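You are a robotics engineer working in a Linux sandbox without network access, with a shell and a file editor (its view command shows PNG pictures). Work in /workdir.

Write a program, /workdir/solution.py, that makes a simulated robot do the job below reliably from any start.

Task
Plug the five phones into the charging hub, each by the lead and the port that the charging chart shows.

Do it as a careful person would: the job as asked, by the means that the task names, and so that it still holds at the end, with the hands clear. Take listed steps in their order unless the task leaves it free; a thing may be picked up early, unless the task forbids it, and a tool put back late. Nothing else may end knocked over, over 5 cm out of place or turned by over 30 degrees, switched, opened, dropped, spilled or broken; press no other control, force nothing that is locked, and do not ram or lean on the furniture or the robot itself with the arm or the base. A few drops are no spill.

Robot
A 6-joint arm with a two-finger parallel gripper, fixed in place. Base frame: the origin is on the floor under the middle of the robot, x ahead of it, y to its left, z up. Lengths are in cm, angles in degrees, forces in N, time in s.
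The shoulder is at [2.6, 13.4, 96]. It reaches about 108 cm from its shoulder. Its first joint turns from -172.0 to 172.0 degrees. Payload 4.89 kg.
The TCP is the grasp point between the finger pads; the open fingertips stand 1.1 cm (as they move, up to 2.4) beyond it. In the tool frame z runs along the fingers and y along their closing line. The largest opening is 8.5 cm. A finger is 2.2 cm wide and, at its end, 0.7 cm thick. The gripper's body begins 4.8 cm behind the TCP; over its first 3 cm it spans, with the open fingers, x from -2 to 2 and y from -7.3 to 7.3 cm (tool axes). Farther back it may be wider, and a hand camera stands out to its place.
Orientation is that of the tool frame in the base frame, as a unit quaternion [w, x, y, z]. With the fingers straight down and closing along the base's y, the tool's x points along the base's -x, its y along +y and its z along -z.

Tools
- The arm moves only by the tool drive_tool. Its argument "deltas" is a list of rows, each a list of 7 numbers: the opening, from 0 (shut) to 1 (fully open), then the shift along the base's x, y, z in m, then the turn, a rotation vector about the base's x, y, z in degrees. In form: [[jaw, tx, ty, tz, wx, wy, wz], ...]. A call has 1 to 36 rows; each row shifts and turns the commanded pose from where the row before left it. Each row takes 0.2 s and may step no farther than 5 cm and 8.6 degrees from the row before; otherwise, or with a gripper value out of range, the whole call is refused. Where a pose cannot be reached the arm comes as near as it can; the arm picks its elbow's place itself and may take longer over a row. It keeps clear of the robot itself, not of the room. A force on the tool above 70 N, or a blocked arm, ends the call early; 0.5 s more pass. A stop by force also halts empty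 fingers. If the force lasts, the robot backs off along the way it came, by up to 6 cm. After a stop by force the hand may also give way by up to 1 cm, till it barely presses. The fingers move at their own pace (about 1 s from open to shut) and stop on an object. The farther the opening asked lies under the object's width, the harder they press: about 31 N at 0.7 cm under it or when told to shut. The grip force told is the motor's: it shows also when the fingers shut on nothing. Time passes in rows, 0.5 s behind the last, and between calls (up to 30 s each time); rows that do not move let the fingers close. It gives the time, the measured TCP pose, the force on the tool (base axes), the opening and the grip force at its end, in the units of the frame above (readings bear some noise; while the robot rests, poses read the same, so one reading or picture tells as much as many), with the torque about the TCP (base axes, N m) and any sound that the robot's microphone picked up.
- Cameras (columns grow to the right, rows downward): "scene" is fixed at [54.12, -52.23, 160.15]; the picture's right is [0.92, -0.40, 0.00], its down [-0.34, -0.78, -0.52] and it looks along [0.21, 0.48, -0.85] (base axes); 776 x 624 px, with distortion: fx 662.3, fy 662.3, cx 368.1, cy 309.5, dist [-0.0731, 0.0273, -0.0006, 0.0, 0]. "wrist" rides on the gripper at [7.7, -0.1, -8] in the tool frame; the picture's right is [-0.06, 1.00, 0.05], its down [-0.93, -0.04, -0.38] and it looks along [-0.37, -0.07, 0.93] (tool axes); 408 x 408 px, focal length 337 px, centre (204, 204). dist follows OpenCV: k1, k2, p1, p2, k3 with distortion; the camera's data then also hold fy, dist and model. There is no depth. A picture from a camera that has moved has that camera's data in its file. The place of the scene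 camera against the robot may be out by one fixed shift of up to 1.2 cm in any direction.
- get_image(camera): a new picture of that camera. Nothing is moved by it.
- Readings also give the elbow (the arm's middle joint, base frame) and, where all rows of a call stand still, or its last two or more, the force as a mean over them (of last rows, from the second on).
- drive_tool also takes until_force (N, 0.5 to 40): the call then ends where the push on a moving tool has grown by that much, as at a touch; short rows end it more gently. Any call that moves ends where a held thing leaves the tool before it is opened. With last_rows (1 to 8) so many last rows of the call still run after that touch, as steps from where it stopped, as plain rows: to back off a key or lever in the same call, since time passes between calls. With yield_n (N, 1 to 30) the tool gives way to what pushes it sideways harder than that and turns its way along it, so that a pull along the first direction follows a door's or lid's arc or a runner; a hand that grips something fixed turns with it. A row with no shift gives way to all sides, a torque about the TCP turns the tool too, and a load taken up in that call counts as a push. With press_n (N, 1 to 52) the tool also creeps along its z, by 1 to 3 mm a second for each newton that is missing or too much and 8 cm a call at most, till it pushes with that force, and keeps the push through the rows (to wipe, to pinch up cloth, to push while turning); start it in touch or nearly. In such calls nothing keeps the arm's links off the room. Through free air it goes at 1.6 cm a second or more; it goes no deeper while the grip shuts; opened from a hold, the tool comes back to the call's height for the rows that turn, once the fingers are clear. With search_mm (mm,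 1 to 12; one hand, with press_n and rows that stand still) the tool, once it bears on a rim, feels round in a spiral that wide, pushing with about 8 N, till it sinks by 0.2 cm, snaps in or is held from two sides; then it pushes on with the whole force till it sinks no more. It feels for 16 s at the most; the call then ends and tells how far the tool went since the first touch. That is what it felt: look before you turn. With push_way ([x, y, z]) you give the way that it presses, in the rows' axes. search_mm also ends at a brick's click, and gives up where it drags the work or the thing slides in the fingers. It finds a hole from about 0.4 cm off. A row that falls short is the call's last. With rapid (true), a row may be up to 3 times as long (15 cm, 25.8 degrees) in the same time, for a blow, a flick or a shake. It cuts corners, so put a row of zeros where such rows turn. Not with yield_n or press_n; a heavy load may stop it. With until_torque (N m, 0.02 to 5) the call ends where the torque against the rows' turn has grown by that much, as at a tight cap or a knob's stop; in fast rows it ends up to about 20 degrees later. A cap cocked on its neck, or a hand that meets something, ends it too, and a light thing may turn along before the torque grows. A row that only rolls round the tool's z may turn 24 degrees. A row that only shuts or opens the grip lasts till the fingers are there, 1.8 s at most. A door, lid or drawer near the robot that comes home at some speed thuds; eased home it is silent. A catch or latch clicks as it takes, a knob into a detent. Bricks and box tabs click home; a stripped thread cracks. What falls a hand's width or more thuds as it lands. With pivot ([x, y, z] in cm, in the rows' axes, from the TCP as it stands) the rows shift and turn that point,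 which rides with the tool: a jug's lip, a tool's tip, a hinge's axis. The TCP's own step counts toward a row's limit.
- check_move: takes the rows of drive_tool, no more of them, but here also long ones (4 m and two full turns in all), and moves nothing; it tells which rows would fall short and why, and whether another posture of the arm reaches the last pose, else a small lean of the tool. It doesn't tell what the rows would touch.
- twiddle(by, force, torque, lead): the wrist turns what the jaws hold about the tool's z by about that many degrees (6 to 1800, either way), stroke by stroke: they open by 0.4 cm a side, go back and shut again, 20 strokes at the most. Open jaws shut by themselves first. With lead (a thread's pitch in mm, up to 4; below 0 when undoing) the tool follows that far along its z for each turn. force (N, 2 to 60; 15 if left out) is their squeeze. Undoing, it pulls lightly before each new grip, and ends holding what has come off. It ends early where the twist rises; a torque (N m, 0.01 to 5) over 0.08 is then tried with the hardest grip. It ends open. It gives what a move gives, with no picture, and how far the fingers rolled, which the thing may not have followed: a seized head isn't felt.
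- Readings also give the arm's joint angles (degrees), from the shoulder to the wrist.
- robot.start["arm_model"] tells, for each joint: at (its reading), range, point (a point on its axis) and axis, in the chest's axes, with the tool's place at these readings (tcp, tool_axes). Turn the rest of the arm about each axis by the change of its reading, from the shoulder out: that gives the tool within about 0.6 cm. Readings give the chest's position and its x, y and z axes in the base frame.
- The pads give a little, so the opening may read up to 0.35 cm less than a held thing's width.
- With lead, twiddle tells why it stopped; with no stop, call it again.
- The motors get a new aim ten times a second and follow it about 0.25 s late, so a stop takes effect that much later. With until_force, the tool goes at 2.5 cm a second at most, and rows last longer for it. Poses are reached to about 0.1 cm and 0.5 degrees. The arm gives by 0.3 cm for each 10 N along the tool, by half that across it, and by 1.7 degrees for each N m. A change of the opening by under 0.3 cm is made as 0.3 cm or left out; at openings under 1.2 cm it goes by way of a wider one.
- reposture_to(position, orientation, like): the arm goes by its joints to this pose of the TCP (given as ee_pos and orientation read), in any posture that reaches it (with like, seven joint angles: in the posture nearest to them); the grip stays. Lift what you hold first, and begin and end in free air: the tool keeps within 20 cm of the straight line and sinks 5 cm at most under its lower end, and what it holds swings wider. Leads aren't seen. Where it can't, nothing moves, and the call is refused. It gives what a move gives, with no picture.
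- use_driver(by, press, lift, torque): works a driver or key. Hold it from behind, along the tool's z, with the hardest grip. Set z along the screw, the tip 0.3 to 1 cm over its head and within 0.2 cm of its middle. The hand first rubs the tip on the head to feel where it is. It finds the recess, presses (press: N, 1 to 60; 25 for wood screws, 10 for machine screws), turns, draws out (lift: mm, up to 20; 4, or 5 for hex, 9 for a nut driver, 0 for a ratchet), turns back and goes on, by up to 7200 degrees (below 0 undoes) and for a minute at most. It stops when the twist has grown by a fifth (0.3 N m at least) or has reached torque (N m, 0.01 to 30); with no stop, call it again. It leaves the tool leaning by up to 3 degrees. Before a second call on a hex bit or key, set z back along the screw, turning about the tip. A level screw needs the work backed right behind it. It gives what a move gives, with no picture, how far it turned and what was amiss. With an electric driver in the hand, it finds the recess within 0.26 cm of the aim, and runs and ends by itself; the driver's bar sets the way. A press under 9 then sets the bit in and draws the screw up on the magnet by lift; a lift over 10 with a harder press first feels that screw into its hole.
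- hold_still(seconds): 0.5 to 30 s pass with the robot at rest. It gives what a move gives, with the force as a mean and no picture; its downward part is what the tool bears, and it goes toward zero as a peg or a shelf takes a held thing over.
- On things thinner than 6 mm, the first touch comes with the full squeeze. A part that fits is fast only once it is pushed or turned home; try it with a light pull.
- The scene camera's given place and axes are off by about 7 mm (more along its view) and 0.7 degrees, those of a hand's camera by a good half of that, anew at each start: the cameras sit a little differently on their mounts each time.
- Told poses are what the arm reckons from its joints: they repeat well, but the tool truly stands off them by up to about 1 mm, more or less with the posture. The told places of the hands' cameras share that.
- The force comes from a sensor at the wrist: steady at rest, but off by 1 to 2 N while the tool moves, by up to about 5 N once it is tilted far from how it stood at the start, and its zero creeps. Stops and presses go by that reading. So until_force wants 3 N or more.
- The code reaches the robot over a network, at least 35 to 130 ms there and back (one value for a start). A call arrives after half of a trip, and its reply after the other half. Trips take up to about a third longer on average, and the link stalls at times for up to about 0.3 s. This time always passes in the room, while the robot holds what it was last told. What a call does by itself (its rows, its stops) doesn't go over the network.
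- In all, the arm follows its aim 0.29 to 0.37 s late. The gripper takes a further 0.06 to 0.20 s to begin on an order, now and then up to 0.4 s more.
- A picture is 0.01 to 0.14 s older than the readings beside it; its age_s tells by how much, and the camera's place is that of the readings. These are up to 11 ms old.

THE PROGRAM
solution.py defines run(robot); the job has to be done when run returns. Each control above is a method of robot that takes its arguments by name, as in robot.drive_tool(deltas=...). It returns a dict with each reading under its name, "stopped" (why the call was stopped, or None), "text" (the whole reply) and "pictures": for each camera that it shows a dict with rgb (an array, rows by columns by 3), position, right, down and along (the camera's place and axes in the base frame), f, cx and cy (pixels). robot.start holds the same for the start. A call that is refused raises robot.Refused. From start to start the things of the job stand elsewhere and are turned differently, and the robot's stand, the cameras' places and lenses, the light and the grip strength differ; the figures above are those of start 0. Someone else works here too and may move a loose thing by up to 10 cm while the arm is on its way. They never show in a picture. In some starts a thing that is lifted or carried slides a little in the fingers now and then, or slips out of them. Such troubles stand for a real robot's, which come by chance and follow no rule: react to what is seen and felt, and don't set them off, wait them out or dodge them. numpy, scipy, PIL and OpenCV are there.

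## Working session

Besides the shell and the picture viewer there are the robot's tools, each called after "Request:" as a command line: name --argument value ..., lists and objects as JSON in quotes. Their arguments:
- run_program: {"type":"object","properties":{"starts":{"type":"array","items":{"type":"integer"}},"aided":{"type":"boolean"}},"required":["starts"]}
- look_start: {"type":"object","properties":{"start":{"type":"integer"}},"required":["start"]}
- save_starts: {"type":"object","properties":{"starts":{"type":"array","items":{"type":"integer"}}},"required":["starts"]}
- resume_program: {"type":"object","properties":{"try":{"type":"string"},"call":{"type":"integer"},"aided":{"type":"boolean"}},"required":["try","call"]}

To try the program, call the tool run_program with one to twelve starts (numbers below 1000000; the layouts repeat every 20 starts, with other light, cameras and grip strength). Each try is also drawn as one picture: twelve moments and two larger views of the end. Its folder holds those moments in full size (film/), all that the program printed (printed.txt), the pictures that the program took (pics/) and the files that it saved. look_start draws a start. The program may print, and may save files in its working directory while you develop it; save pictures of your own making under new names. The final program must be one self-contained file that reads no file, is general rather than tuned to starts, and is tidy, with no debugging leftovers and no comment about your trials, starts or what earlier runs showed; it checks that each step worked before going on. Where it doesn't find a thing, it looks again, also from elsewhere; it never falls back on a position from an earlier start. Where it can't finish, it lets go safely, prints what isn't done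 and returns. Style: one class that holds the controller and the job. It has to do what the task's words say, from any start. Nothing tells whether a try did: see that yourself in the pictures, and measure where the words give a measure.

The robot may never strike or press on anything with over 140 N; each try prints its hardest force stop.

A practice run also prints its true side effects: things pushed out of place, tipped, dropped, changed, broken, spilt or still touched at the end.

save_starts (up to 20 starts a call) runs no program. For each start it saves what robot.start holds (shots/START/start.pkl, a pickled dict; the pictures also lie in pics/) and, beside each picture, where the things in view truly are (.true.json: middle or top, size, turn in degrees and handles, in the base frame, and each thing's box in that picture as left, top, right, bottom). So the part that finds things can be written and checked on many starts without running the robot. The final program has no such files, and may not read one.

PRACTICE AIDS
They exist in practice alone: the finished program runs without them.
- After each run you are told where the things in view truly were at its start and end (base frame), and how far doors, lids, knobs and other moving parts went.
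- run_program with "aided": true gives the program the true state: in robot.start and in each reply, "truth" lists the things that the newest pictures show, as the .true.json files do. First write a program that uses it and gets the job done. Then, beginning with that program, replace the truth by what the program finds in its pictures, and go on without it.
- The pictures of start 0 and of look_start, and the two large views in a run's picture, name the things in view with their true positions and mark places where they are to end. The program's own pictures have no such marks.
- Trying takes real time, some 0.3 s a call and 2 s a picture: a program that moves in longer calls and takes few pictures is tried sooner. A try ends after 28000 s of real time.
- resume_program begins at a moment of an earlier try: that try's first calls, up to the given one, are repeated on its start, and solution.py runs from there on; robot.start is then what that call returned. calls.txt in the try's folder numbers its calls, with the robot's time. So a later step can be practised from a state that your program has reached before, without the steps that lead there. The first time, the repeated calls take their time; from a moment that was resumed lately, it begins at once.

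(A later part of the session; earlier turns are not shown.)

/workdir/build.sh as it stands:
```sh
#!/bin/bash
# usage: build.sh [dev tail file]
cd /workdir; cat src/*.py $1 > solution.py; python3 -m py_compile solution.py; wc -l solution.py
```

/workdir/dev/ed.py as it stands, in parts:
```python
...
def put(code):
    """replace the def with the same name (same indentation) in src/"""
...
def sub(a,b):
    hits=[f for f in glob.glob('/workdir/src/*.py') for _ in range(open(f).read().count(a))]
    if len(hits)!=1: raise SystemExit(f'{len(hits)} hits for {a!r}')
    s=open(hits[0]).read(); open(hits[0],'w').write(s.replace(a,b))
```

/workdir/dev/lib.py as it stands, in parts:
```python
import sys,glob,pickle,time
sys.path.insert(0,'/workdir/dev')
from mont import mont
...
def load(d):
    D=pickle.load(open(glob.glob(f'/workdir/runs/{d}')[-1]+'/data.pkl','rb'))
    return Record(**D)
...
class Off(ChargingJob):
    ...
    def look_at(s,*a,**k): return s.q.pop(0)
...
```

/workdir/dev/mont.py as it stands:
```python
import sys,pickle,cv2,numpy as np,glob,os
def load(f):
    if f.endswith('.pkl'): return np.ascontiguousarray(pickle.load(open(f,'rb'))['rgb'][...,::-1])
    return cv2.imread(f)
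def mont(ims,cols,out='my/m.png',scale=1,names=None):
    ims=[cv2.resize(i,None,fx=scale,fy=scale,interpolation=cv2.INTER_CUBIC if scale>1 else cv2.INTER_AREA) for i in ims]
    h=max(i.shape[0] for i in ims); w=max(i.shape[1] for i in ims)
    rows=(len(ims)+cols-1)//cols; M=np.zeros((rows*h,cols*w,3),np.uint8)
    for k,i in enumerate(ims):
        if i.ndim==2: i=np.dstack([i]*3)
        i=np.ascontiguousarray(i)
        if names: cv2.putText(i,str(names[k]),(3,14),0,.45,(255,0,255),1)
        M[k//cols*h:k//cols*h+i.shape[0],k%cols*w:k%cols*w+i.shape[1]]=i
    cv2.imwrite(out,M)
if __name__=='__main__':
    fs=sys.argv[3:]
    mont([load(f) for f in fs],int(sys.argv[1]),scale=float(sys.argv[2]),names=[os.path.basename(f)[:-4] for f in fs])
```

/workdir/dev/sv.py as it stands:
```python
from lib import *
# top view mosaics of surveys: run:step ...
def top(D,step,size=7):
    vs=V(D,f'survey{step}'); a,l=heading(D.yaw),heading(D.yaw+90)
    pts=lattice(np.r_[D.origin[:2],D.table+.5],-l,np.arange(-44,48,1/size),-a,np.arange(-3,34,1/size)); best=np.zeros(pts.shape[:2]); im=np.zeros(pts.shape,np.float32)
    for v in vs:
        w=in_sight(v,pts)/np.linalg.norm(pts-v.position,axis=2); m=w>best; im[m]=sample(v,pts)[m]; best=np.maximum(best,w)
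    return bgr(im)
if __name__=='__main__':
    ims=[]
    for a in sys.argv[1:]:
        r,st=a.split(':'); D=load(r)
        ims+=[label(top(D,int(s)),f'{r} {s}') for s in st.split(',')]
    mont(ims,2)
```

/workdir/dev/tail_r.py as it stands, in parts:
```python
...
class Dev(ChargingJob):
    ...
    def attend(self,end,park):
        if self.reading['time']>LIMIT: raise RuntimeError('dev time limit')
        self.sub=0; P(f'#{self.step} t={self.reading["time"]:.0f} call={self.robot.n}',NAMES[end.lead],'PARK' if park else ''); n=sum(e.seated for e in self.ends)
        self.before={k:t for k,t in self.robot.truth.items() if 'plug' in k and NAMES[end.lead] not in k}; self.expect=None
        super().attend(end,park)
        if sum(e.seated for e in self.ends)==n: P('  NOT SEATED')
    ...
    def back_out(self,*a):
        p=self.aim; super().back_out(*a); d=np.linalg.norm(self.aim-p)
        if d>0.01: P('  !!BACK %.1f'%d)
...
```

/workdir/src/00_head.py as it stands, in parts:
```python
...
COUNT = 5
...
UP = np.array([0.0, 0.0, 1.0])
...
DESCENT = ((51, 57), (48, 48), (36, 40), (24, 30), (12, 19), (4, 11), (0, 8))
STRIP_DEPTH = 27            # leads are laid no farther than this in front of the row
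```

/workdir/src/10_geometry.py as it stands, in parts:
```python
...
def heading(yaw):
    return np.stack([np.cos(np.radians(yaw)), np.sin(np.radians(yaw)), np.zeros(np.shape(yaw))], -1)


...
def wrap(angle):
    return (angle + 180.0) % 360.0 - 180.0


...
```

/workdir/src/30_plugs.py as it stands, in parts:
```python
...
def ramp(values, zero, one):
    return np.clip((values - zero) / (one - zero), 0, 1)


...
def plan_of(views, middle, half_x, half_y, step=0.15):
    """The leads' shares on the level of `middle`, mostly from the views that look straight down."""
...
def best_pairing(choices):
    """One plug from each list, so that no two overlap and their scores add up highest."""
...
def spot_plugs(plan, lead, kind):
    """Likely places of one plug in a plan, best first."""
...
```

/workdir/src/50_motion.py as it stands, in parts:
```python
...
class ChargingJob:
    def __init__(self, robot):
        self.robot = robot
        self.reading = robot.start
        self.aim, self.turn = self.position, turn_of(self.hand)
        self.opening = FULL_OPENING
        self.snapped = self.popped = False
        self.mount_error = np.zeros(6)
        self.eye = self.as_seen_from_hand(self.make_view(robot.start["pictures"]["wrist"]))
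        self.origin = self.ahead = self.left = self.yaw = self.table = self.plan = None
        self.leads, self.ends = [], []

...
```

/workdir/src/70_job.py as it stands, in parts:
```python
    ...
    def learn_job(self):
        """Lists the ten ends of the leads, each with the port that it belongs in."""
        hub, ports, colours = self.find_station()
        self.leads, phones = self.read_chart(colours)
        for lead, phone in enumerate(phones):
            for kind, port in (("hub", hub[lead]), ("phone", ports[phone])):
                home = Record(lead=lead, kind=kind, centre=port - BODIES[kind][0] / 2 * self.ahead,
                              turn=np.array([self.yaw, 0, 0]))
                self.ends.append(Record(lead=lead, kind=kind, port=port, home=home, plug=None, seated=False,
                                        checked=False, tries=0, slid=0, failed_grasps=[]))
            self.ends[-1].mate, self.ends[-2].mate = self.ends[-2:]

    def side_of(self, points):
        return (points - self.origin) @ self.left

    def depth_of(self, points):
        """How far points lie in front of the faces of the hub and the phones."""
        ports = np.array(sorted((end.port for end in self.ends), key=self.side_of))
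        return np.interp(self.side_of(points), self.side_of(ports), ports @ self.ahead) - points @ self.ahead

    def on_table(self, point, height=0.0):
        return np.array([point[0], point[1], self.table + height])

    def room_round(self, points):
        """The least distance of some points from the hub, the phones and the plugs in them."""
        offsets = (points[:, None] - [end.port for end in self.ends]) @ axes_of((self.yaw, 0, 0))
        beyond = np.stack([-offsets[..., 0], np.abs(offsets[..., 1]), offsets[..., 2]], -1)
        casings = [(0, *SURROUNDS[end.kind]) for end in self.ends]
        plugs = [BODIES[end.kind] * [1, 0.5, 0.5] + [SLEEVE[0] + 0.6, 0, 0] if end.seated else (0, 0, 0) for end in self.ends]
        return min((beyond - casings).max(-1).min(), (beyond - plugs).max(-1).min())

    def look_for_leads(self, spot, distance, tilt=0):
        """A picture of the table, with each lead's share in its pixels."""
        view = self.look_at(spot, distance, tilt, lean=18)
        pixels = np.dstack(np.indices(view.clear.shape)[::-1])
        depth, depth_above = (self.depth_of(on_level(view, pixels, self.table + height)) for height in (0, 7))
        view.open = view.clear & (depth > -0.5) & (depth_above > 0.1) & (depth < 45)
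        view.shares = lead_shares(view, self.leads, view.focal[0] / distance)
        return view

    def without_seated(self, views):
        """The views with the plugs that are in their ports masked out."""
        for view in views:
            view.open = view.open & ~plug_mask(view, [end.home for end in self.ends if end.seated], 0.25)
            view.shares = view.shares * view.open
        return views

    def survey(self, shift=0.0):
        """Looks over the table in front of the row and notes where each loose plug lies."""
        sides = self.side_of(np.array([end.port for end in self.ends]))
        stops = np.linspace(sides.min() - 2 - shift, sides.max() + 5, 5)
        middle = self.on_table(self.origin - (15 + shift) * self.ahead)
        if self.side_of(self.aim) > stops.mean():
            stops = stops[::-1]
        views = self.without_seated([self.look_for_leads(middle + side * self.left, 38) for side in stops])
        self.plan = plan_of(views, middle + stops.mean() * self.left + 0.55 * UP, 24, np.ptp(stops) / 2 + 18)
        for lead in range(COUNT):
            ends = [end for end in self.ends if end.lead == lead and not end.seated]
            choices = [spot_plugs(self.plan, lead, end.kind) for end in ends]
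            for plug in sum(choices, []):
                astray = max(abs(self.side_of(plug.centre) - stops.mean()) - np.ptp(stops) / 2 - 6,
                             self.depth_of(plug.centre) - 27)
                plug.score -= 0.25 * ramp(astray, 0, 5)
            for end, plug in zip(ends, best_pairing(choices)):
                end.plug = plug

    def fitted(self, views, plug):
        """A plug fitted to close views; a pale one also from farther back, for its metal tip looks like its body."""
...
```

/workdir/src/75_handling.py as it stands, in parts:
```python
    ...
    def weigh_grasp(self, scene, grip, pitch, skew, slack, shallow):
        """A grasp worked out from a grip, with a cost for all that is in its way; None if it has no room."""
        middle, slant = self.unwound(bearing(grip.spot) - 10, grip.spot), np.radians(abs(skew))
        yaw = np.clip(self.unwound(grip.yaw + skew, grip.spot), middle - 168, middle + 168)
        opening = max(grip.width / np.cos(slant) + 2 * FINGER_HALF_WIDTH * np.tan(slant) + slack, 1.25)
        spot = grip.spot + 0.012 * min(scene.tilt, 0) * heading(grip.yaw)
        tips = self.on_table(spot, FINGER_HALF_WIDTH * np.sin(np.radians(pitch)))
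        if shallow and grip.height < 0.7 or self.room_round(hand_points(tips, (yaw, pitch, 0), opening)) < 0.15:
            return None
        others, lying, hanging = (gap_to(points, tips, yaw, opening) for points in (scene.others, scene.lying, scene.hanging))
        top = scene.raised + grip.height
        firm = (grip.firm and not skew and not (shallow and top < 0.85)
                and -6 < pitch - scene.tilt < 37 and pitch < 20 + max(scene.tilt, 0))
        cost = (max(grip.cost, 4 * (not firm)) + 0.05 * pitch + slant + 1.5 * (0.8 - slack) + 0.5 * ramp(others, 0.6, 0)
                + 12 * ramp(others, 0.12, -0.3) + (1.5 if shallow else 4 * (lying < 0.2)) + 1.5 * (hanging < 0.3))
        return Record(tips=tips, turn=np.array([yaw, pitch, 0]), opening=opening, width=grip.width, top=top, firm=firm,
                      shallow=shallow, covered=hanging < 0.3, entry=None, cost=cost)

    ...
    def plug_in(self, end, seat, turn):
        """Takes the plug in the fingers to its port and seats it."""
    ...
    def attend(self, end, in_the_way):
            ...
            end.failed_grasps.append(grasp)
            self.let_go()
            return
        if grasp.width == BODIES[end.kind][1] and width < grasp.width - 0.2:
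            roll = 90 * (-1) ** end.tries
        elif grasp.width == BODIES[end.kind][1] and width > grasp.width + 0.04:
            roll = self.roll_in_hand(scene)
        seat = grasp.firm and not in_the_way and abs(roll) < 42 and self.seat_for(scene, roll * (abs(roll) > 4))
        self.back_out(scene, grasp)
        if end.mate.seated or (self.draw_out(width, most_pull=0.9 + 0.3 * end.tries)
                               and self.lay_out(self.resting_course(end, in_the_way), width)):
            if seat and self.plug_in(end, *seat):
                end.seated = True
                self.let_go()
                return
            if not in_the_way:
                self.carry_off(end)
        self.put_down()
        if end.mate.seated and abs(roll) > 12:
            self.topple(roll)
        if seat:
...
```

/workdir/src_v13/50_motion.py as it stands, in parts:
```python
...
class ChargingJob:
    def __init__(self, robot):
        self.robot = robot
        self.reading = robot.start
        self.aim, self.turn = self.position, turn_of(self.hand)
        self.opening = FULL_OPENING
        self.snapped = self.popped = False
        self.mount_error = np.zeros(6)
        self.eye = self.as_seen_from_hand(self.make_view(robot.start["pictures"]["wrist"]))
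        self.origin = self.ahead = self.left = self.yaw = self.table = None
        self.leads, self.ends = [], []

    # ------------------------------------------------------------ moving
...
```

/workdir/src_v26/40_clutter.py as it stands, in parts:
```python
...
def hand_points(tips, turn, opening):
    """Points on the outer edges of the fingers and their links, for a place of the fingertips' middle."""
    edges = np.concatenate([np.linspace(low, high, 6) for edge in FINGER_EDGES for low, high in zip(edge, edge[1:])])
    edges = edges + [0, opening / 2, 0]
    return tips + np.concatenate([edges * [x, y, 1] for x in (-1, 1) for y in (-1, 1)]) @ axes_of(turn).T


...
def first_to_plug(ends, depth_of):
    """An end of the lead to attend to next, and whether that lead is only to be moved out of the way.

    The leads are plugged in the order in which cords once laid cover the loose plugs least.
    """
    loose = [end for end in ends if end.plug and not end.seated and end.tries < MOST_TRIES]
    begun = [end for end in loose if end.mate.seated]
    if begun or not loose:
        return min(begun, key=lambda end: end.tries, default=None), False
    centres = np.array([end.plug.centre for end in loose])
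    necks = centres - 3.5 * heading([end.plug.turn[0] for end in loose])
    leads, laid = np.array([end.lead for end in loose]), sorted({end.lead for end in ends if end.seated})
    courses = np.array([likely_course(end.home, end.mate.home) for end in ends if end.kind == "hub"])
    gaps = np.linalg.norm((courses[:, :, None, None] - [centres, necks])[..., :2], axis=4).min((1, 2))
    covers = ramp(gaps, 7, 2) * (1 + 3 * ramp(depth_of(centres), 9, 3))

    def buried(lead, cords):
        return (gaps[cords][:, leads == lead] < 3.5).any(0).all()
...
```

View /workdir/my/m.png

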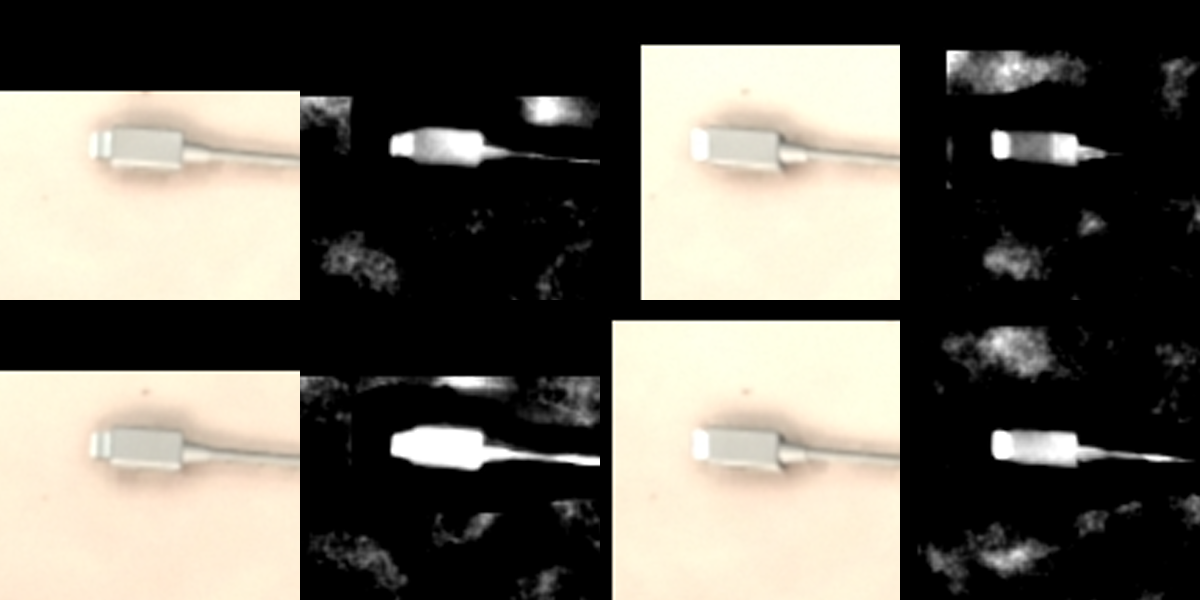

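```bash
cd /workdir && cp -r src src_v38 && cat dev/ed.py && grep -n "sides" src/*.py && cat src/60_setup.py
```

```text
import re,glob
def put(code):
    """replace the def with the same name (same indentation) in src/"""
    code=code.strip('\n')+'\n'
    ind,name=re.match(r'(?: *@\w+\n)?( *)def (\w+)',code).groups()
    for f in sorted(glob.glob('/workdir/src/*.py')):
        s=open(f).read()
        m=re.search(rf'^(?:{ind}@\w+\n)?{ind}def {name}\(.*?\n(?=\n*(?:^ {{0,{len(ind)}}}\S|\Z))',s,re.S|re.M)
        if m: open(f,'w').write(s[:m.start()]+code+s[m.end():]); return
    raise SystemExit('not found '+name)
def drop(name,ind=''):
    for f in sorted(glob.glob('/workdir/src/*.py')):
        s=open(f).read()
        m=re.search(rf'\n+^(?:{ind}@\w+\n)?{ind}def {name}\(.*?\n(?=\n*(?:^ {{0,{len(ind)}}}\S|\Z))',s,re.S|re.M)
        if m: open(f,'w').write(s[:m.start()]+'\n'+s[m.end():]); return
    raise SystemExit('not found '+name)
def sub(a,b):
    hits=[f for f in glob.glob('/workdir/src/*.py') for _ in range(open(f).read().count(a))]
    if len(hits)!=1: raise SystemExit(f'{len(hits)} hits for {a!r}')
    s=open(hits[0]).read(); open(hits[0],'w').write(s.replace(a,b))
src/20_station.py:28:    centre, sides, angle = cv2.minAreaRect(outline)
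src/20_station.py:29:    if 5.5 < min(sides) < 9.5 and 13 < max(sides) < 19.5:
src/20_station.py:30:        return Record(middle=np.array([*centre, level]), length=max(sides) - 1.5,
src/20_station.py:31:                      across=heading(angle + 90 * (sides[0] > sides[1])))
src/30_plugs.py:178:    Of a pale plug only the top stands out, for its shaded sides look like its shadow.
src/60_setup.py:26:        sides = np.linspace(right, left, int((left - right) / 6.5) + 2)
src/60_setup.py:27:        if (self.aim - self.origin) @ self.left > sides.mean():
src/60_setup.py:28:            sides = sides[::-1]
src/60_setup.py:29:        return [self.look_at(self.origin + side * self.left, distance, tilt, lean=20) for side in sides]
src/60_setup.py:32:        """Pictures of one point of the row from many sides."""
src/60_setup.py:53:            sides = self.side_of(known)
src/60_setup.py:54:            scan = self.scan_row(sides.min() - beyond, sides.max() + beyond, distance, tilt)
src/70_job.py:53:        sides = self.side_of(np.array([end.port for end in self.ends]))
src/70_job.py:54:        stops = np.linspace(sides.min() - 2 - shift, sides.max() + 5, 5)
src/75_handling.py:115:        plan, sides = self.plan, self.side_of(np.array([other.port for other in self.ends]))
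src/75_handling.py:121:            starts = [self.origin + (sides.max() + side) * self.left - depth * self.ahead for side in (6, 9) for depth in (1, 5, 9)]
src/75_handling.py:128:                         self.side_of(points[-1]) - sides.max() - 8, sides.min() - 6 - self.side_of(points[-1]))
src/75_handling.py:297:        sides = self.side_of(np.array([end.port for end in self.ends]))
src/75_handling.py:298:        stops = [side for side in np.linspace(sides.min() - 3.5, sides.max() + 3.5, 10)

    # ------------------------------------------------------------ learning the station

    def set_front(self, origin, along):
        """Fixes the line of the ports' faces by a point on it and its direction."""
        self.yaw = wrap(2 * bearing(along) - 180) / 2
        self.origin, self.ahead, self.left = origin, heading(self.yaw), heading(self.yaw + 90)
        self.table = origin[2] - PORT_HEIGHT

    def find_row(self):
        """Finds the row of phones from above; gives the middles of those that stand out."""
        height, views = max(self.aim[2], 105.0), []
        for pitch, yaw in ((25, 0), (20, -20), (20, 20), (5, 0)):
            for side, pan in ((-15, -25), (-15, 5), (0, -15), (12, -15), (12, 10)):
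                self.move((52, side, height), (yaw + pan, pitch, 0), FULL_OPENING, rest=2)
                views.append(self.look())
            row = phone_row(rough_phones(views))
            if row:
                self.set_front(row.middles.mean(0), row.along)
                self.origin = self.origin - self.ahead * row.length / 2
                return row.middles
        raise RuntimeError("the phones were not found")

    def scan_row(self, right, left, distance, tilt):
        """Overlapping pictures of the row's front."""
        sides = np.linspace(right, left, int((left - right) / 6.5) + 2)
        if (self.aim - self.origin) @ self.left > sides.mean():
            sides = sides[::-1]
        return [self.look_at(self.origin + side * self.left, distance, tilt, lean=20) for side in sides]

    def orbit(self, point):
        """Pictures of one point of the row from many sides."""
        return [self.look_at(point, distance, tilt, yaw, roll, lean=22) for distance, tilt, yaw, roll in (
            (19, 65, 0, 0), (20, 55, 30, 0), (20, 42, 20, -20), (20, 55, 0, -25), (20, 38, 0, 0),
            (20, 55, 0, 25), (20, 42, -20, 20), (20, 55, -30, 0), (17, 50, 0, 0))]

    def calibrate(self, views, hub, ports):
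        """Learns from many views of the ports how the hand camera really sits, and corrects all by it."""
        sightings = [sight_port(views, "hub", port, self.left, 1.0)[0] for port in hub]
        sightings += [sight_port(views, "phone", port, self.left, 0.4)[0] for port in ports]
        error, places, misfit = fit_mount(sightings, [*hub, *ports])
        if misfit > 0.6 or np.linalg.norm(error[:3]) > 2:
            return views, None, ports
        self.mount_error = self.mount_error + error
        self.eye = remounted(self.eye, error)
        self.set_front(places[:COUNT].mean(0), places[0] - places[COUNT - 1])
        return [remounted(view, error) for view in views], places[:COUNT], places[COUNT:]

    def find_station(self):
        """The hub's ports from 1 to 5, the phones' ports, and the phones' colours."""
        known, views = self.find_row(), []
        for distance, tilt, beyond in ((21, 55, 3), (19, 64, 8), (23, 48, 8)):
            sides = self.side_of(known)
            scan = self.scan_row(sides.min() - beyond, sides.max() + beyond, distance, tilt)
            hub = even_row(find_ports(scan, "hub", self.origin, self.left, 50, 3.5), self.left)
            if hub is not None:
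                views, hub, _ = self.calibrate(views + scan + self.orbit(hub.mean(0)), hub, [])
            if hub is None:
                continue
            ports = [port for port in find_ports(views, "phone", self.origin, self.left, 55, 1.2)
                     if np.linalg.norm(hub - port, axis=1).min() > 4.5 and abs(port[2] - self.origin[2]) < 0.8
                     and abs((port - self.origin) @ self.ahead) < 2.2]
            if len(ports) >= COUNT:
                views, hub, ports = self.calibrate(views, hub, ports[:COUNT])
                if hub is not None:
                    return hub, ports, [self.phone_colour(views, port) for port in ports]
            known = np.vstack([known, *ports])
        raise RuntimeError("the ports of the hub and the phones were not all found")

    def phone_colour(self, views, port):
        """The colour of the phone round a port, against that of the table before it."""
        face = lattice(port, self.left, np.r_[-2.5:-0.9:0.2, 1.0:2.6:0.2], UP, steps(0.2, 0.1))
        table = lattice(port - PORT_HEIGHT * UP - 5 * self.ahead, self.left, steps(6, 0.5), self.ahead, steps(2, 0.5))
        view = max(views, key=lambda v: in_sight(v, face).mean() * in_sight(v, table).mean()
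                   - 0.01 * abs((v.position - port) @ self.left))
        return np.median(sample(view, face), axis=(0, 1)) / np.median(sample(view, table), axis=(0, 1))

    def read_chart(self, phone_colours):
        """For each port of the hub, the colour of its lead and the index of its phone."""
        for side, distance, tilt in ((0, 44, 62), (0, 52, 70), (8, 46, 55), (-8, 46, 55), (16, 52, 62), (-16, 52, 62)):
            middle = self.origin + 25 * self.ahead + side * self.left + 7 * UP
            rows = chart_rows(self.look_at(middle, distance, tilt, lean=20), middle, self.left)
            if rows:
                phones, difference = pair_colours([phone for _, phone in rows], phone_colours)
                if difference < 0.7:
                    return [lead for lead, _ in rows], phones
        raise RuntimeError("the charging chart could not be read")
```

```bash
cd /workdir && grep -H 'UNSEEN' runs/0{15,23,26,38}_*/log.txt | cut -c1-160; cat > /tmp/e.py <<'E'
import sys; sys.path.insert(0,'/workdir/dev')
from ed import *
sub('''STRIP_DEPTH = 27            # leads are laid no farther than this in front of the row
''','''STRIP_DEPTH = 27            # leads are laid no farther than this in front of the row
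SIDE_ROOM = 11              # the TCP goes no farther than this past the row's outermost ports
''')
sub("self.yaw = self.table = self.plan = None\n","self.yaw = self.table = None\n        self.rightmost = self.leftmost = self.plan = None\n")
sub('''checked=False, tries=0, slid=0, failed_grasps=[]))
            self.ends[-1].mate, self.ends[-2].mate = self.ends[-2:]
''','''checked=False, tangled=False, tries=0, slid=0, failed_grasps=[]))
            self.ends[-1].mate, self.ends[-2].mate = self.ends[-2:]
        self.rightmost, *_, self.leftmost = sorted(self.side_of(end.port) for end in self.ends)
''')
sub('''    def depth_of(self, points):''','''    def past_row(self, point):
        """How far a point lies to the side of the row's outermost ports."""
        return max(self.side_of(point) - self.leftmost, self.rightmost - self.side_of(point))

    def depth_of(self, points):''')
sub('''        view = self.look_at(spot, distance, tilt, lean=18)
''','''        too_far = max(0, self.past_row(spot) - SIDE_ROOM) * np.sign(self.side_of(spot))
        view = self.look_at(spot - too_far * self.left, distance, tilt, lean=18)
''')
put('''
    def survey(self, shift=0.0):
        """Looks over the table in front of the row and notes where each loose plug lies.

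        A lead that has gone far without being taken must have hung on another; it counts as tangled.
        """
        stops = np.linspace(self.rightmost - 2 - shift, self.leftmost + 5, 5)
        middle = self.on_table(self.origin - (15 + shift) * self.ahead)
        if self.side_of(self.aim) > stops.mean():
            stops = stops[::-1]
        views = self.without_seated([self.look_for_leads(middle + side * self.left, 38) for side in stops])
        self.plan = plan_of(views, middle + stops.mean() * self.left + 0.55 * UP, 24, np.ptp(stops) / 2 + 18)
        for lead in range(COUNT):
            ends = [end for end in self.ends if end.lead == lead and not end.seated]
            plugs = best_pairing([self.candidates(end) for end in ends])
            gone = [end.plug and plug and np.linalg.norm(plug.centre - end.plug.centre) > 15
                    for end, plug in zip(ends, plugs)]
            for end, plug in zip(ends, plugs):
                end.plug, end.tangled = plug, end.tangled or all(gone)
''')
sub('''    def survey(self''','''    def candidates(self, end):
        """The places in the plan where an end's plug may lie, best first; those far out count less."""
        plugs = [plug for plug in spot_plugs(self.plan, end.lead, end.kind) if self.past_row(plug.centre) < SIDE_ROOM + 6]
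        for plug in plugs:
            plug.score -= 0.25 * ramp(max(self.past_row(plug.centre) - 9, self.depth_of(plug.centre) - STRIP_DEPTH), 0, 5)
        return sorted(plugs, key=lambda plug: -plug.score)

    def survey(self''')
sub("plan, sides = self.plan, self.side_of(np.array([other.port for other in self.ends]))","plan = self.plan")
sub("(sides.max() + side)","(self.leftmost + side)")
sub("self.side_of(points[-1]) - sides.max() - 8, sides.min() - 6 - self.side_of(points[-1]))","self.side_of(points[-1]) - self.leftmost - 8, self.rightmost - 6 - self.side_of(points[-1]))")
sub('''        sides = self.side_of(np.array([end.port for end in self.ends]))
        stops = [side for side in np.linspace(sides.min() - 3.5, sides.max() + 3.5, 10)''','''        stops = [side for side in np.linspace(self.rightmost - 3.5, self.leftmost + 3.5, 10)''')
E
python3 /tmp/e.py
cat > /tmp/v.py <<'E'
import sys; sys.path.insert(0,'/workdir/dev')
from lib import *
import os
for p in ('015','023','026','038'):
  for d in sorted(glob.glob(f'/workdir/runs/{p}_*')):
    D=load(os.path.basename(d)); l=heading(D.yaw+90)
    s=np.array([(np.array(m[3]['ee_pos'])-D.origin)@l for m in D.moves])
    ps=[((e.scene.plug.centre-D.origin)@l,wrap(e.scene.plug.turn[0]-D.yaw)) for e in D.events if e.scene]
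    sd=[(e.port-D.origin)@l for e in D.ends]
    print(os.path.basename(d),'row %.1f %.1f'%(min(sd),max(sd)),'tcp %.1f %.1f'%(s.min(),s.max()),'plugs',np.round(min(ps)),np.round(max(ps)))
E
python3 /tmp/v.py
```

```text
runs/026_start4003/log.txt:  161 small grey plug side -53.8 depth 8.9 yaw 150 !!UNSEEN 
runs/038_start6010/log.txt:  61 small grey plug side 44.4 depth 7.8 yaw -8 !!UNSEEN 
015_start12 row -31.4 22.7 tcp -46.2 30.8 plugs [-34. -80.] [29. 64.]
015_start13 row -32.1 23.0 tcp -37.5 34.9 plugs [-36. -79.] [ 31. -37.]
015_start18 row -31.5 22.8 tcp -39.4 26.2 plugs [-35. -73.] [ 25. -17.]
015_start19 row -31.7 22.8 tcp -40.4 31.7 plugs [-35. -94.] [30. 14.]
015_start20 row -31.8 22.9 tcp -47.2 30.9 plugs [-35. -88.] [29. 68.]
015_start21 row -31.7 22.9 tcp -38.1 31.6 plugs [-35. -84.] [29. 23.]
015_start22 row -32.1 23.1 tcp -40.1 32.0 plugs [ -34. -101.] [30. 71.]
015_start23 row -32.0 23.0 tcp -39.1 32.0 plugs [ -34. -105.] [30. 66.]
015_start24 row -31.7 22.9 tcp -39.3 31.6 plugs [-34. -81.] [29. 62.]
015_start26 row -31.4 22.7 tcp -37.8 31.5 plugs [-34. -81.] [31.  4.]
015_start29 row -31.7 22.9 tcp -38.3 31.0 plugs [-35. -85.] [29. 67.]
015_start34 row -32.2 23.1 tcp -42.1 31.1 plugs [ -35. -102.] [29. 80.]
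023_start105 row -31.4 22.7 tcp -39.1 30.9 plugs [-34. -75.] [29. 92.]
023_start107 row -31.6 22.8 tcp -38.5 31.5 plugs [-33. -86.] [28. 96.]
023_start108 row -31.9 22.9 tcp -39.1 30.9 plugs [-33. -99.] [29. 63.]
023_start110 row -31.4 22.7 tcp -38.9 30.5 plugs [ -33. -102.] [27. 84.]
023_start111 row -32.1 23.0 tcp -38.2 31.8 plugs [ -33. -106.] [29. 61.]Traceback (most recent call last):
  File "/tmp/v.py", line 10, in <module>
    print(os.path.basename(d),'row %.1f %.1f'%(min(sd),max(sd)),'tcp %.1f %.1f'%(s.min(),s.max()),'plugs',np.round(min(ps)),np.round(max(ps)))
                                               ~~~^^^^
ValueError: min() iterable argument is empty
```

```bash
cd /workdir && cat > /tmp/e.py <<'E'
import sys; sys.path.insert(0,'/workdir/dev')
from ed import *
sub("SIDE_ROOM = 11              # the TCP goes no farther than this past the row's outermost ports","SIDE_ROOM = 12              # the hand goes no farther than this past the row's outermost ports")
sub("SIDE_ROOM + 6]","SIDE_ROOM + 5]")
sub('''    if shallow and grip.height < 0.7 or self.room_round(hand_points(tips, (yaw, pitch, 0), opening)) < 0.15:
''','''    if (shallow and grip.height < 0.7 or self.past_row(tips - 3 * heading(yaw)) > SIDE_ROOM
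                or self.room_round(hand_points(tips, (yaw, pitch, 0), opening)) < 0.15):
''')
sub('''    if begun or not loose:
        return min(begun, key=lambda end: end.tries, default=None), False
''','''    tangled = [end for end in loose if end.tangled and end.tries + end.mate.tries < 4 and not end.mate.seated]
    if begun and tangled:
        return tangled[0], True
    if begun or not loose:
        return min(begun, key=lambda end: end.tries, default=None), False
''')
sub('''    The leads are plugged in the order in which cords once laid cover the loose plugs least.
''','''    The leads are plugged in the order in which cords once laid cover the loose plugs least.
    One that is tangled with a lead just begun is pulled off it while that still has a free end.
''')
sub('''        self.back_out(scene, grasp)
''','''        end.plug = end.mate.plug = None
        self.back_out(scene, grasp)
''')
sub('''            if seat and self.plug_in(end, *seat):
''','''            end.tangled = end.mate.tangled = False
            if seat and self.plug_in(end, *seat):
''')
E
python3 /tmp/e.py
cat > dev/b2.py <<'E'
SNAP=True
def body(j):
    for e in j.ends[6:8]: e.tangled=True
    for k in range(3):
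        j.survey(); e,p=first_to_plug(j.ends,j.depth_of)
        if not p: break
        j.attend(e,p)
    else: j.survey()
E
python3 dev/mkresume.py dev/b2.py 038_start4003:4 && ./build.sh dev/tail_r.py; sed -n 286,291p runs/038_start4003/calls.txt | cut -c1-150
```

```text
038_start4003 call 289
1595 solution.py
286 377.2 s get_image
287 377.5 s check_move
288 379.5 s drive_tool
289 379.7 s get_image
290 380.5 s check_move
291 382.5 s drive_tool
```

Request:
resume_program --try "038_start4003" --call 289 --aided true

```text
start 4003: the program ran to its end; ended at 607 s after 149 calls; force stops 0; side effects: none; picture: runs/039_start4003/film.png
truly, at the start (base frame, cm): red lead middle [47.6, 1.3, 72.5]; wide red plug middle [60.3, 6.0, 72.8], turned -101.0 degrees; small red plug middle [59.7, -0.5, 72.7], turned -80.0 degrees; green lead middle [52.1, 19.8, 72.7]; wide green plug middle [66.7, 18.4, 72.8], turned -124.0 degrees; small green plug middle [60.6, 11.6, 72.7], turned -108.0 degrees; grey lead middle [56.5, -17.6, 72.7]; wide grey plug middle [69.4, -20.4, 72.8], turned -111.0 degrees; small grey plug middle [66.5, -25.9, 72.7], turned -117.0 degrees; black lead middle [57.8, -14.4, 72.7]; wide black plug middle [69.0, -7.0, 72.8], turned -69.0 degrees; small black plug middle [70.7, -13.4, 72.7], turned -72.0 degrees; orange lead middle [52.8, 24.0, 72.6]; wide orange plug middle [62.3, 32.2, 72.8], turned -24.0 degrees; small orange plug middle [63.0, 25.4, 72.7], turned -113.0 degrees; purple phone middle [80.5, -7.6, 76.8], turned -85.0 degrees
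truly, at the end (base frame, cm): red lead middle [59.1, 1.4, 73.9]; wide red plug middle [69.8, 12.6, 76.5], turned -85.0 degrees; small red plug middle [71.3, -8.3, 76.7], turned -87.0 degrees; green lead middle [52.1, 19.8, 72.7]; wide green plug middle [66.7, 18.4, 72.8], turned -124.0 degrees; small green plug middle [60.6, 11.6, 72.7], turned -108.0 degrees; grey lead middle [60.0, -6.5, 74.7]; wide grey plug middle [70.3, 5.6, 76.6], turned -85.0 degrees; small grey plug middle [59.5, -19.4, 73.0], turned 13.0 degrees; black lead middle [43.3, 20.7, 73.3]; small black plug middle [52.5, 33.6, 72.7], turned -82.0 degrees; orange lead middle [52.8, 24.0, 72.6]; wide orange plug middle [62.3, 32.2, 72.8], turned -24.0 degrees; small orange plug middle [63.0, 25.4, 72.7], turned -113.0 degrees; blue phone middle [82.0, -25.6, 76.8], turned -85.0 degrees; white phone middle [81.2, -16.6, 76.8], turned -85.0 degrees
```

```bash
cd /workdir && cat runs/039_start4003/log.txt | cut -c1-220; python3 dev/sv.py 039_start4003:1,2,3; ls runs/039_start4003
```

```text
t 379.7 origin [71.57  5.69 76.49] yaw 4.62 sides [7, -14, 3, 23, 0, -32, -3, 14, -7, -23]
#1 t=391 call=15 black PARK
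  11 wide black plug side -35.3 depth 26.7 yaw -75  
  fit z 0.32 [-72.  -6.   0.] sup 0.79 sw -0.02 (array([-0.06,  0.01, -0.17]), -180, 90) | shift -0.21 skew 0 pitch 0 open 2.50 cost 0.0 
  take wide black plug True w 1.67 F 34.0 tips 0.11 dtable 0.00
  !!draw 0 [0.4 0.1 0.2 0.2 0.2 0.4 0.4 0.1 0.4 0.4 1.3] (array([  3.7,  14.6, -14.2]), 90)
  NOT SEATED
#2 t=494 call=80 black PARK
  21 small black plug side -21.1 depth 22.3 yaw 165  
  fit z 0.54 [170.  -1.  -8.] sup 0.78 sw -0.16 (array([-0.4 ,  0.14, -0.15]), 165, 90) | shift -0.20 skew 0 pitch 0 open 2.05 cost 0.0 
  take small black plug True w 0.82 F 33.0 tips 0.08 dtable 0.04
  draw 68 [0.2 0.2 0.3 0.7 0.3 0.2 0.3 0.4 0.1 0.1 0.5 0.6] (array([  2.5,   3.1, -42.4]), 21)
  NOT SEATED
  moved small grey plug 12.1 90
  laid cost 0.2 bend 90 side -11 depth 26 off [10.3  1.4  0.5] yaw -34 90 h 0.9
calls.txt
data.pkl
film
film.png
log.txt
pics
printed.txt
sc1a.jpg
sc2a.jpg
sc2b.jpg
solution.py
```

View /workdir/my/m.png

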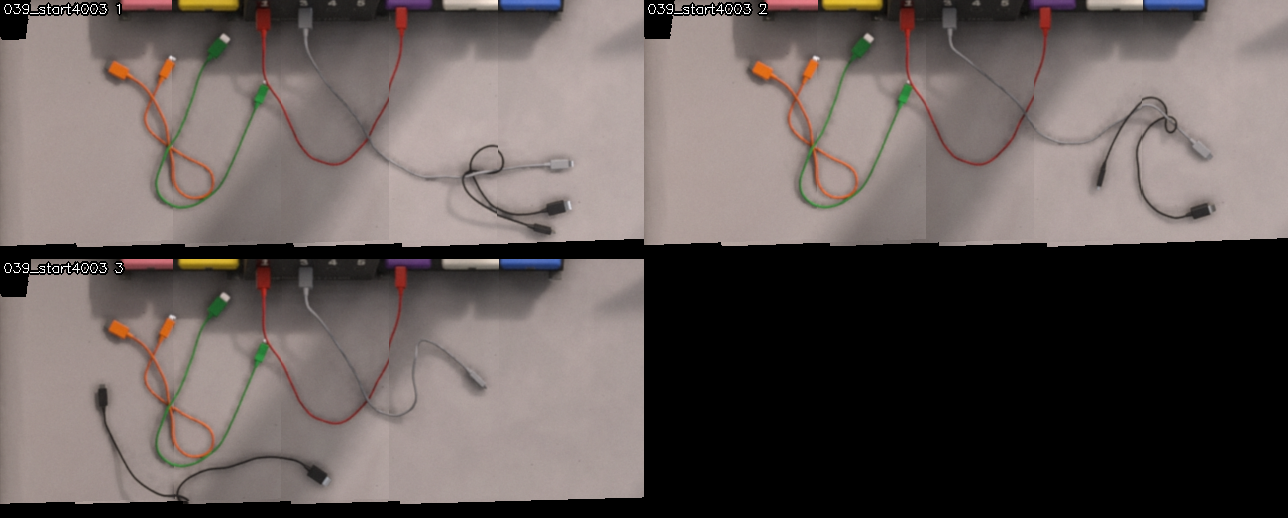

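```bash
cd /workdir && for r in 6005 6009 6000 6015; do echo == $r; grep -E '^#|!!|NOT|moved|LOOSE|SWEEP|SHALLOW|MOVE|CHECK' runs/038_start$r/log.txt | cut -c1-190; done
```

```text
== 6005
#1 t=85 call=88 green 
#2 t=194 call=165 green 
#3 t=272 call=228 red 
  !!SEAT roll 0 tilt -2 raised -0.00 [-3.26  2.52  0.25]
#4 t=383 call=305 red 
  !!SEAT roll 0 tilt -6 raised 0.03 [-3.27  6.84 -0.01]
#5 t=449 call=360 orange 
  fit z 0.43 [47. -3. -0.] sup 0.88 sw -0.02 (array([-0.06,  0.02, -0.03]), -1, 90) | shift -0.20 skew 0 pitch 0 open 2.50 cost 1.5 SWEEP
#6 t=565 call=443 orange 
#7 t=634 call=499 black 
  fit z 0.40 [-14.  -3.   2.] sup 0.82 sw -0.02 (array([ 0.01, -0.01, -0.06]), 0, 90) | shift -3.47 skew 3 pitch 0 open 1.25 cost 4.3 LOOSE
  fit z 0.24 [-13.  -2.   2.] sup 0.81 sw -0.03 (array([ 0.16,  0.01, -0.12]), 0, 90) | shift -4.31 skew -2 pitch 0 open 1.25 cost 4.7 LOOSE
  NOT SEATED
#8 t=749 call=583 black 
  !!SEAT roll 10 tilt -7 raised 0.26 [ -3.3    6.74 -10.23]
  !!draw 0 [0.2 0.5 0.4 0.2 0.3 1.  0.5 2.1] False
  port moved [0. 0. 0.]
  NOT SEATED
#9 t=835 call=652 black 
  fit z 0.66 [-24.  -1.  -6.] sup 0.74 sw -0.02 (array([-0.03,  0.06, -0.14]), 0, 90) | shift -0.20 skew 0 pitch 0 open 2.50 cost 1.6 SWEEP
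#10 t=958 call=739 black 
  !!SEAT roll 0 tilt -10 raised 0.00 [-3.31 10.16 -0.2 ]
#11 t=1022 call=793 grey 
#12 t=1133 call=869 grey 
  CHECK h0 0.04/-0.01 p0 -0.05/0.09 h1 0.02/-0.00 p1 0.10/0.19 h2 -0.00/-0.01 p2 -0.07/-0.02 h3 0.01/-0.02 p3 -0.07/0.01 h4 0.07/-0.01 p4 -0.12/-0.03
== 6009
#1 t=74 call=88 red 
  moved wide black plug 9.3 90
#2 t=187 call=168 red 
#3 t=258 call=230 orange 
#4 t=359 call=304 orange 
#5 t=430 call=366 green 
#6 t=553 call=453 green 
#7 t=613 call=507 black 
  MOVE False 535 [65.49, -8.6, 82.93] [0.5, 0.3, -0.6] None row 5: the held thing left the tool; the commanded pose is now t
  !!draw 0 [0.] False
  port moved [0. 0. 0.]
  NOT SEATED
#8 t=674 call=567 black 
#9 t=776 call=639 black 
#10 t=837 call=695 grey 
  fit z 0.39 [-45.  -2.  -1.] sup 0.96 sw -0.02 (array([-0.1 , -0.05,  0.04]), 0, 90) | shift -2.53 skew 0 pitch 5 open 1.40 cost 4.5 LOOSE
#11 t=948 call=782 grey 
  CHECK h0 0.12/0.01 p0 0.03/0.07 h1 0.12/-0.04 p1 0.05/0.09 h2 0.04/-0.01 p2 -0.07/-0.06 h3 0.10/0.03 p3 0.04/-0.01 h4 0.12/-0.03 p4 -0.01/-0.04
== 6000
#1 t=79 call=90 red 
  !!BACK 1.8
#2 t=188 call=172 red 
#3 t=252 call=229 black 
  fit z 0.38 [-4. -2. -0.] sup 0.88 sw -0.01 (array([0.06, 0.03, 0.01]), 0, 90) | shift 1.60 skew 0 pitch 0 open 2.05 cost 4.2 LOOSE
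  fit z 0.41 [-29.  -3.  -4.] sup 0.73 sw -0.04 (array([0.02, 0.02, 0.04]), 0, 90) | shift -0.20 skew 0 pitch 0 open 2.50 cost 1.7 SWEEP
  !!BACK 3.5
#4 t=373 call=322 black 
#5 t=434 call=378 grey 
#6 t=540 call=456 grey 
#7 t=598 call=508 orange 
#8 t=706 call=589 orange 
#9 t=770 call=646 green 
  fit z 0.53 [ 8. -2.  3.] sup 0.86 sw -0.03 (array([-0.03,  0.02,  0.05]), 0, 90) | shift -3.41 skew -2 pitch 0 open 1.25 cost 4.3 LOOSE
  fit z 0.40 [29. -0.  2.] sup 0.85 sw -0.03 (array([0.11, 0.05, 0.02]), 1, 90) | shift -6.11 skew 9 pitch 0 open 1.25 cost 7.5 LOOSE SWEEP
  NOT SEATED
#10 t=880 call=739 green 
  fit z 0.73 [-14. -13.  -2.] sup 0.90 sw -0.06 (array([-0.02,  0.04,  0.11]), 180, 78) | shift 1.45 skew 0 pitch 0 open 2.50 cost 4.1 LOOSE
#11 t=996 call=829 green 
  !!SEAT roll 0 tilt -2 raised 0.02 [-0.7   2.21  0.26]
  CHECK h0 -0.05/0.02 p0 -0.11/0.07 h1 -0.08/-0.02 p1 -0.09/0.02 h2 -0.05/0.03 p2 -0.19/0.11 h3 0.01/-0.00 p3 -0.02/0.04 h4 -0.09/-0.06 p4 -0.12/0.11
== 6015
#1 t=74 call=88 black PARK
  MOVE False 136 [52.77, 36.27, 75.48] [0.4, -0.5, 1.2] None row 10: the force on the tool changed by as much as was asked; t
  NOT SEATED
#2 t=173 call=154 red 
  !!BACK 0.8
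  !!  held -85.0 [ 0.2   0.04 -2.17] 102 to home [-1.7  -0.02 -0.11]
#3 t=279 call=228 red 
#4 t=341 call=285 orange 
  fit z 0.44 [-12.   0.   0.] sup 0.89 sw 0.02 (array([ 0.04, -0.04,  0.04]), 0, 90) | shift -0.20 skew 0 pitch 10 open 2.50 cost 2.0 SHALLOW
  !!BACK 2.0
  moved wide black plug 40.4 83
#5 t=440 call=356 orange 
#6 t=499 call=408 green 
#7 t=603 call=482 green 
#8 t=665 call=538 black 
#9 t=770 call=612 black 
  !!SEAT roll 0 tilt -3 raised 0.00 [ 5.09  2.86 -0.08]
#10 t=832 call=666 grey 
#11 t=934 call=737 grey 
  CHECK h0 0.07/-0.01 p0 -0.55/-0.50 h1 0.06/0.01 p1 -0.01/0.12 h2 0.01/0.01 p2 -0.01/0.16 h3 0.09/0.03 p3 0.01/0.12 h4 0.05/0.02 p4 0.02/0.16
```

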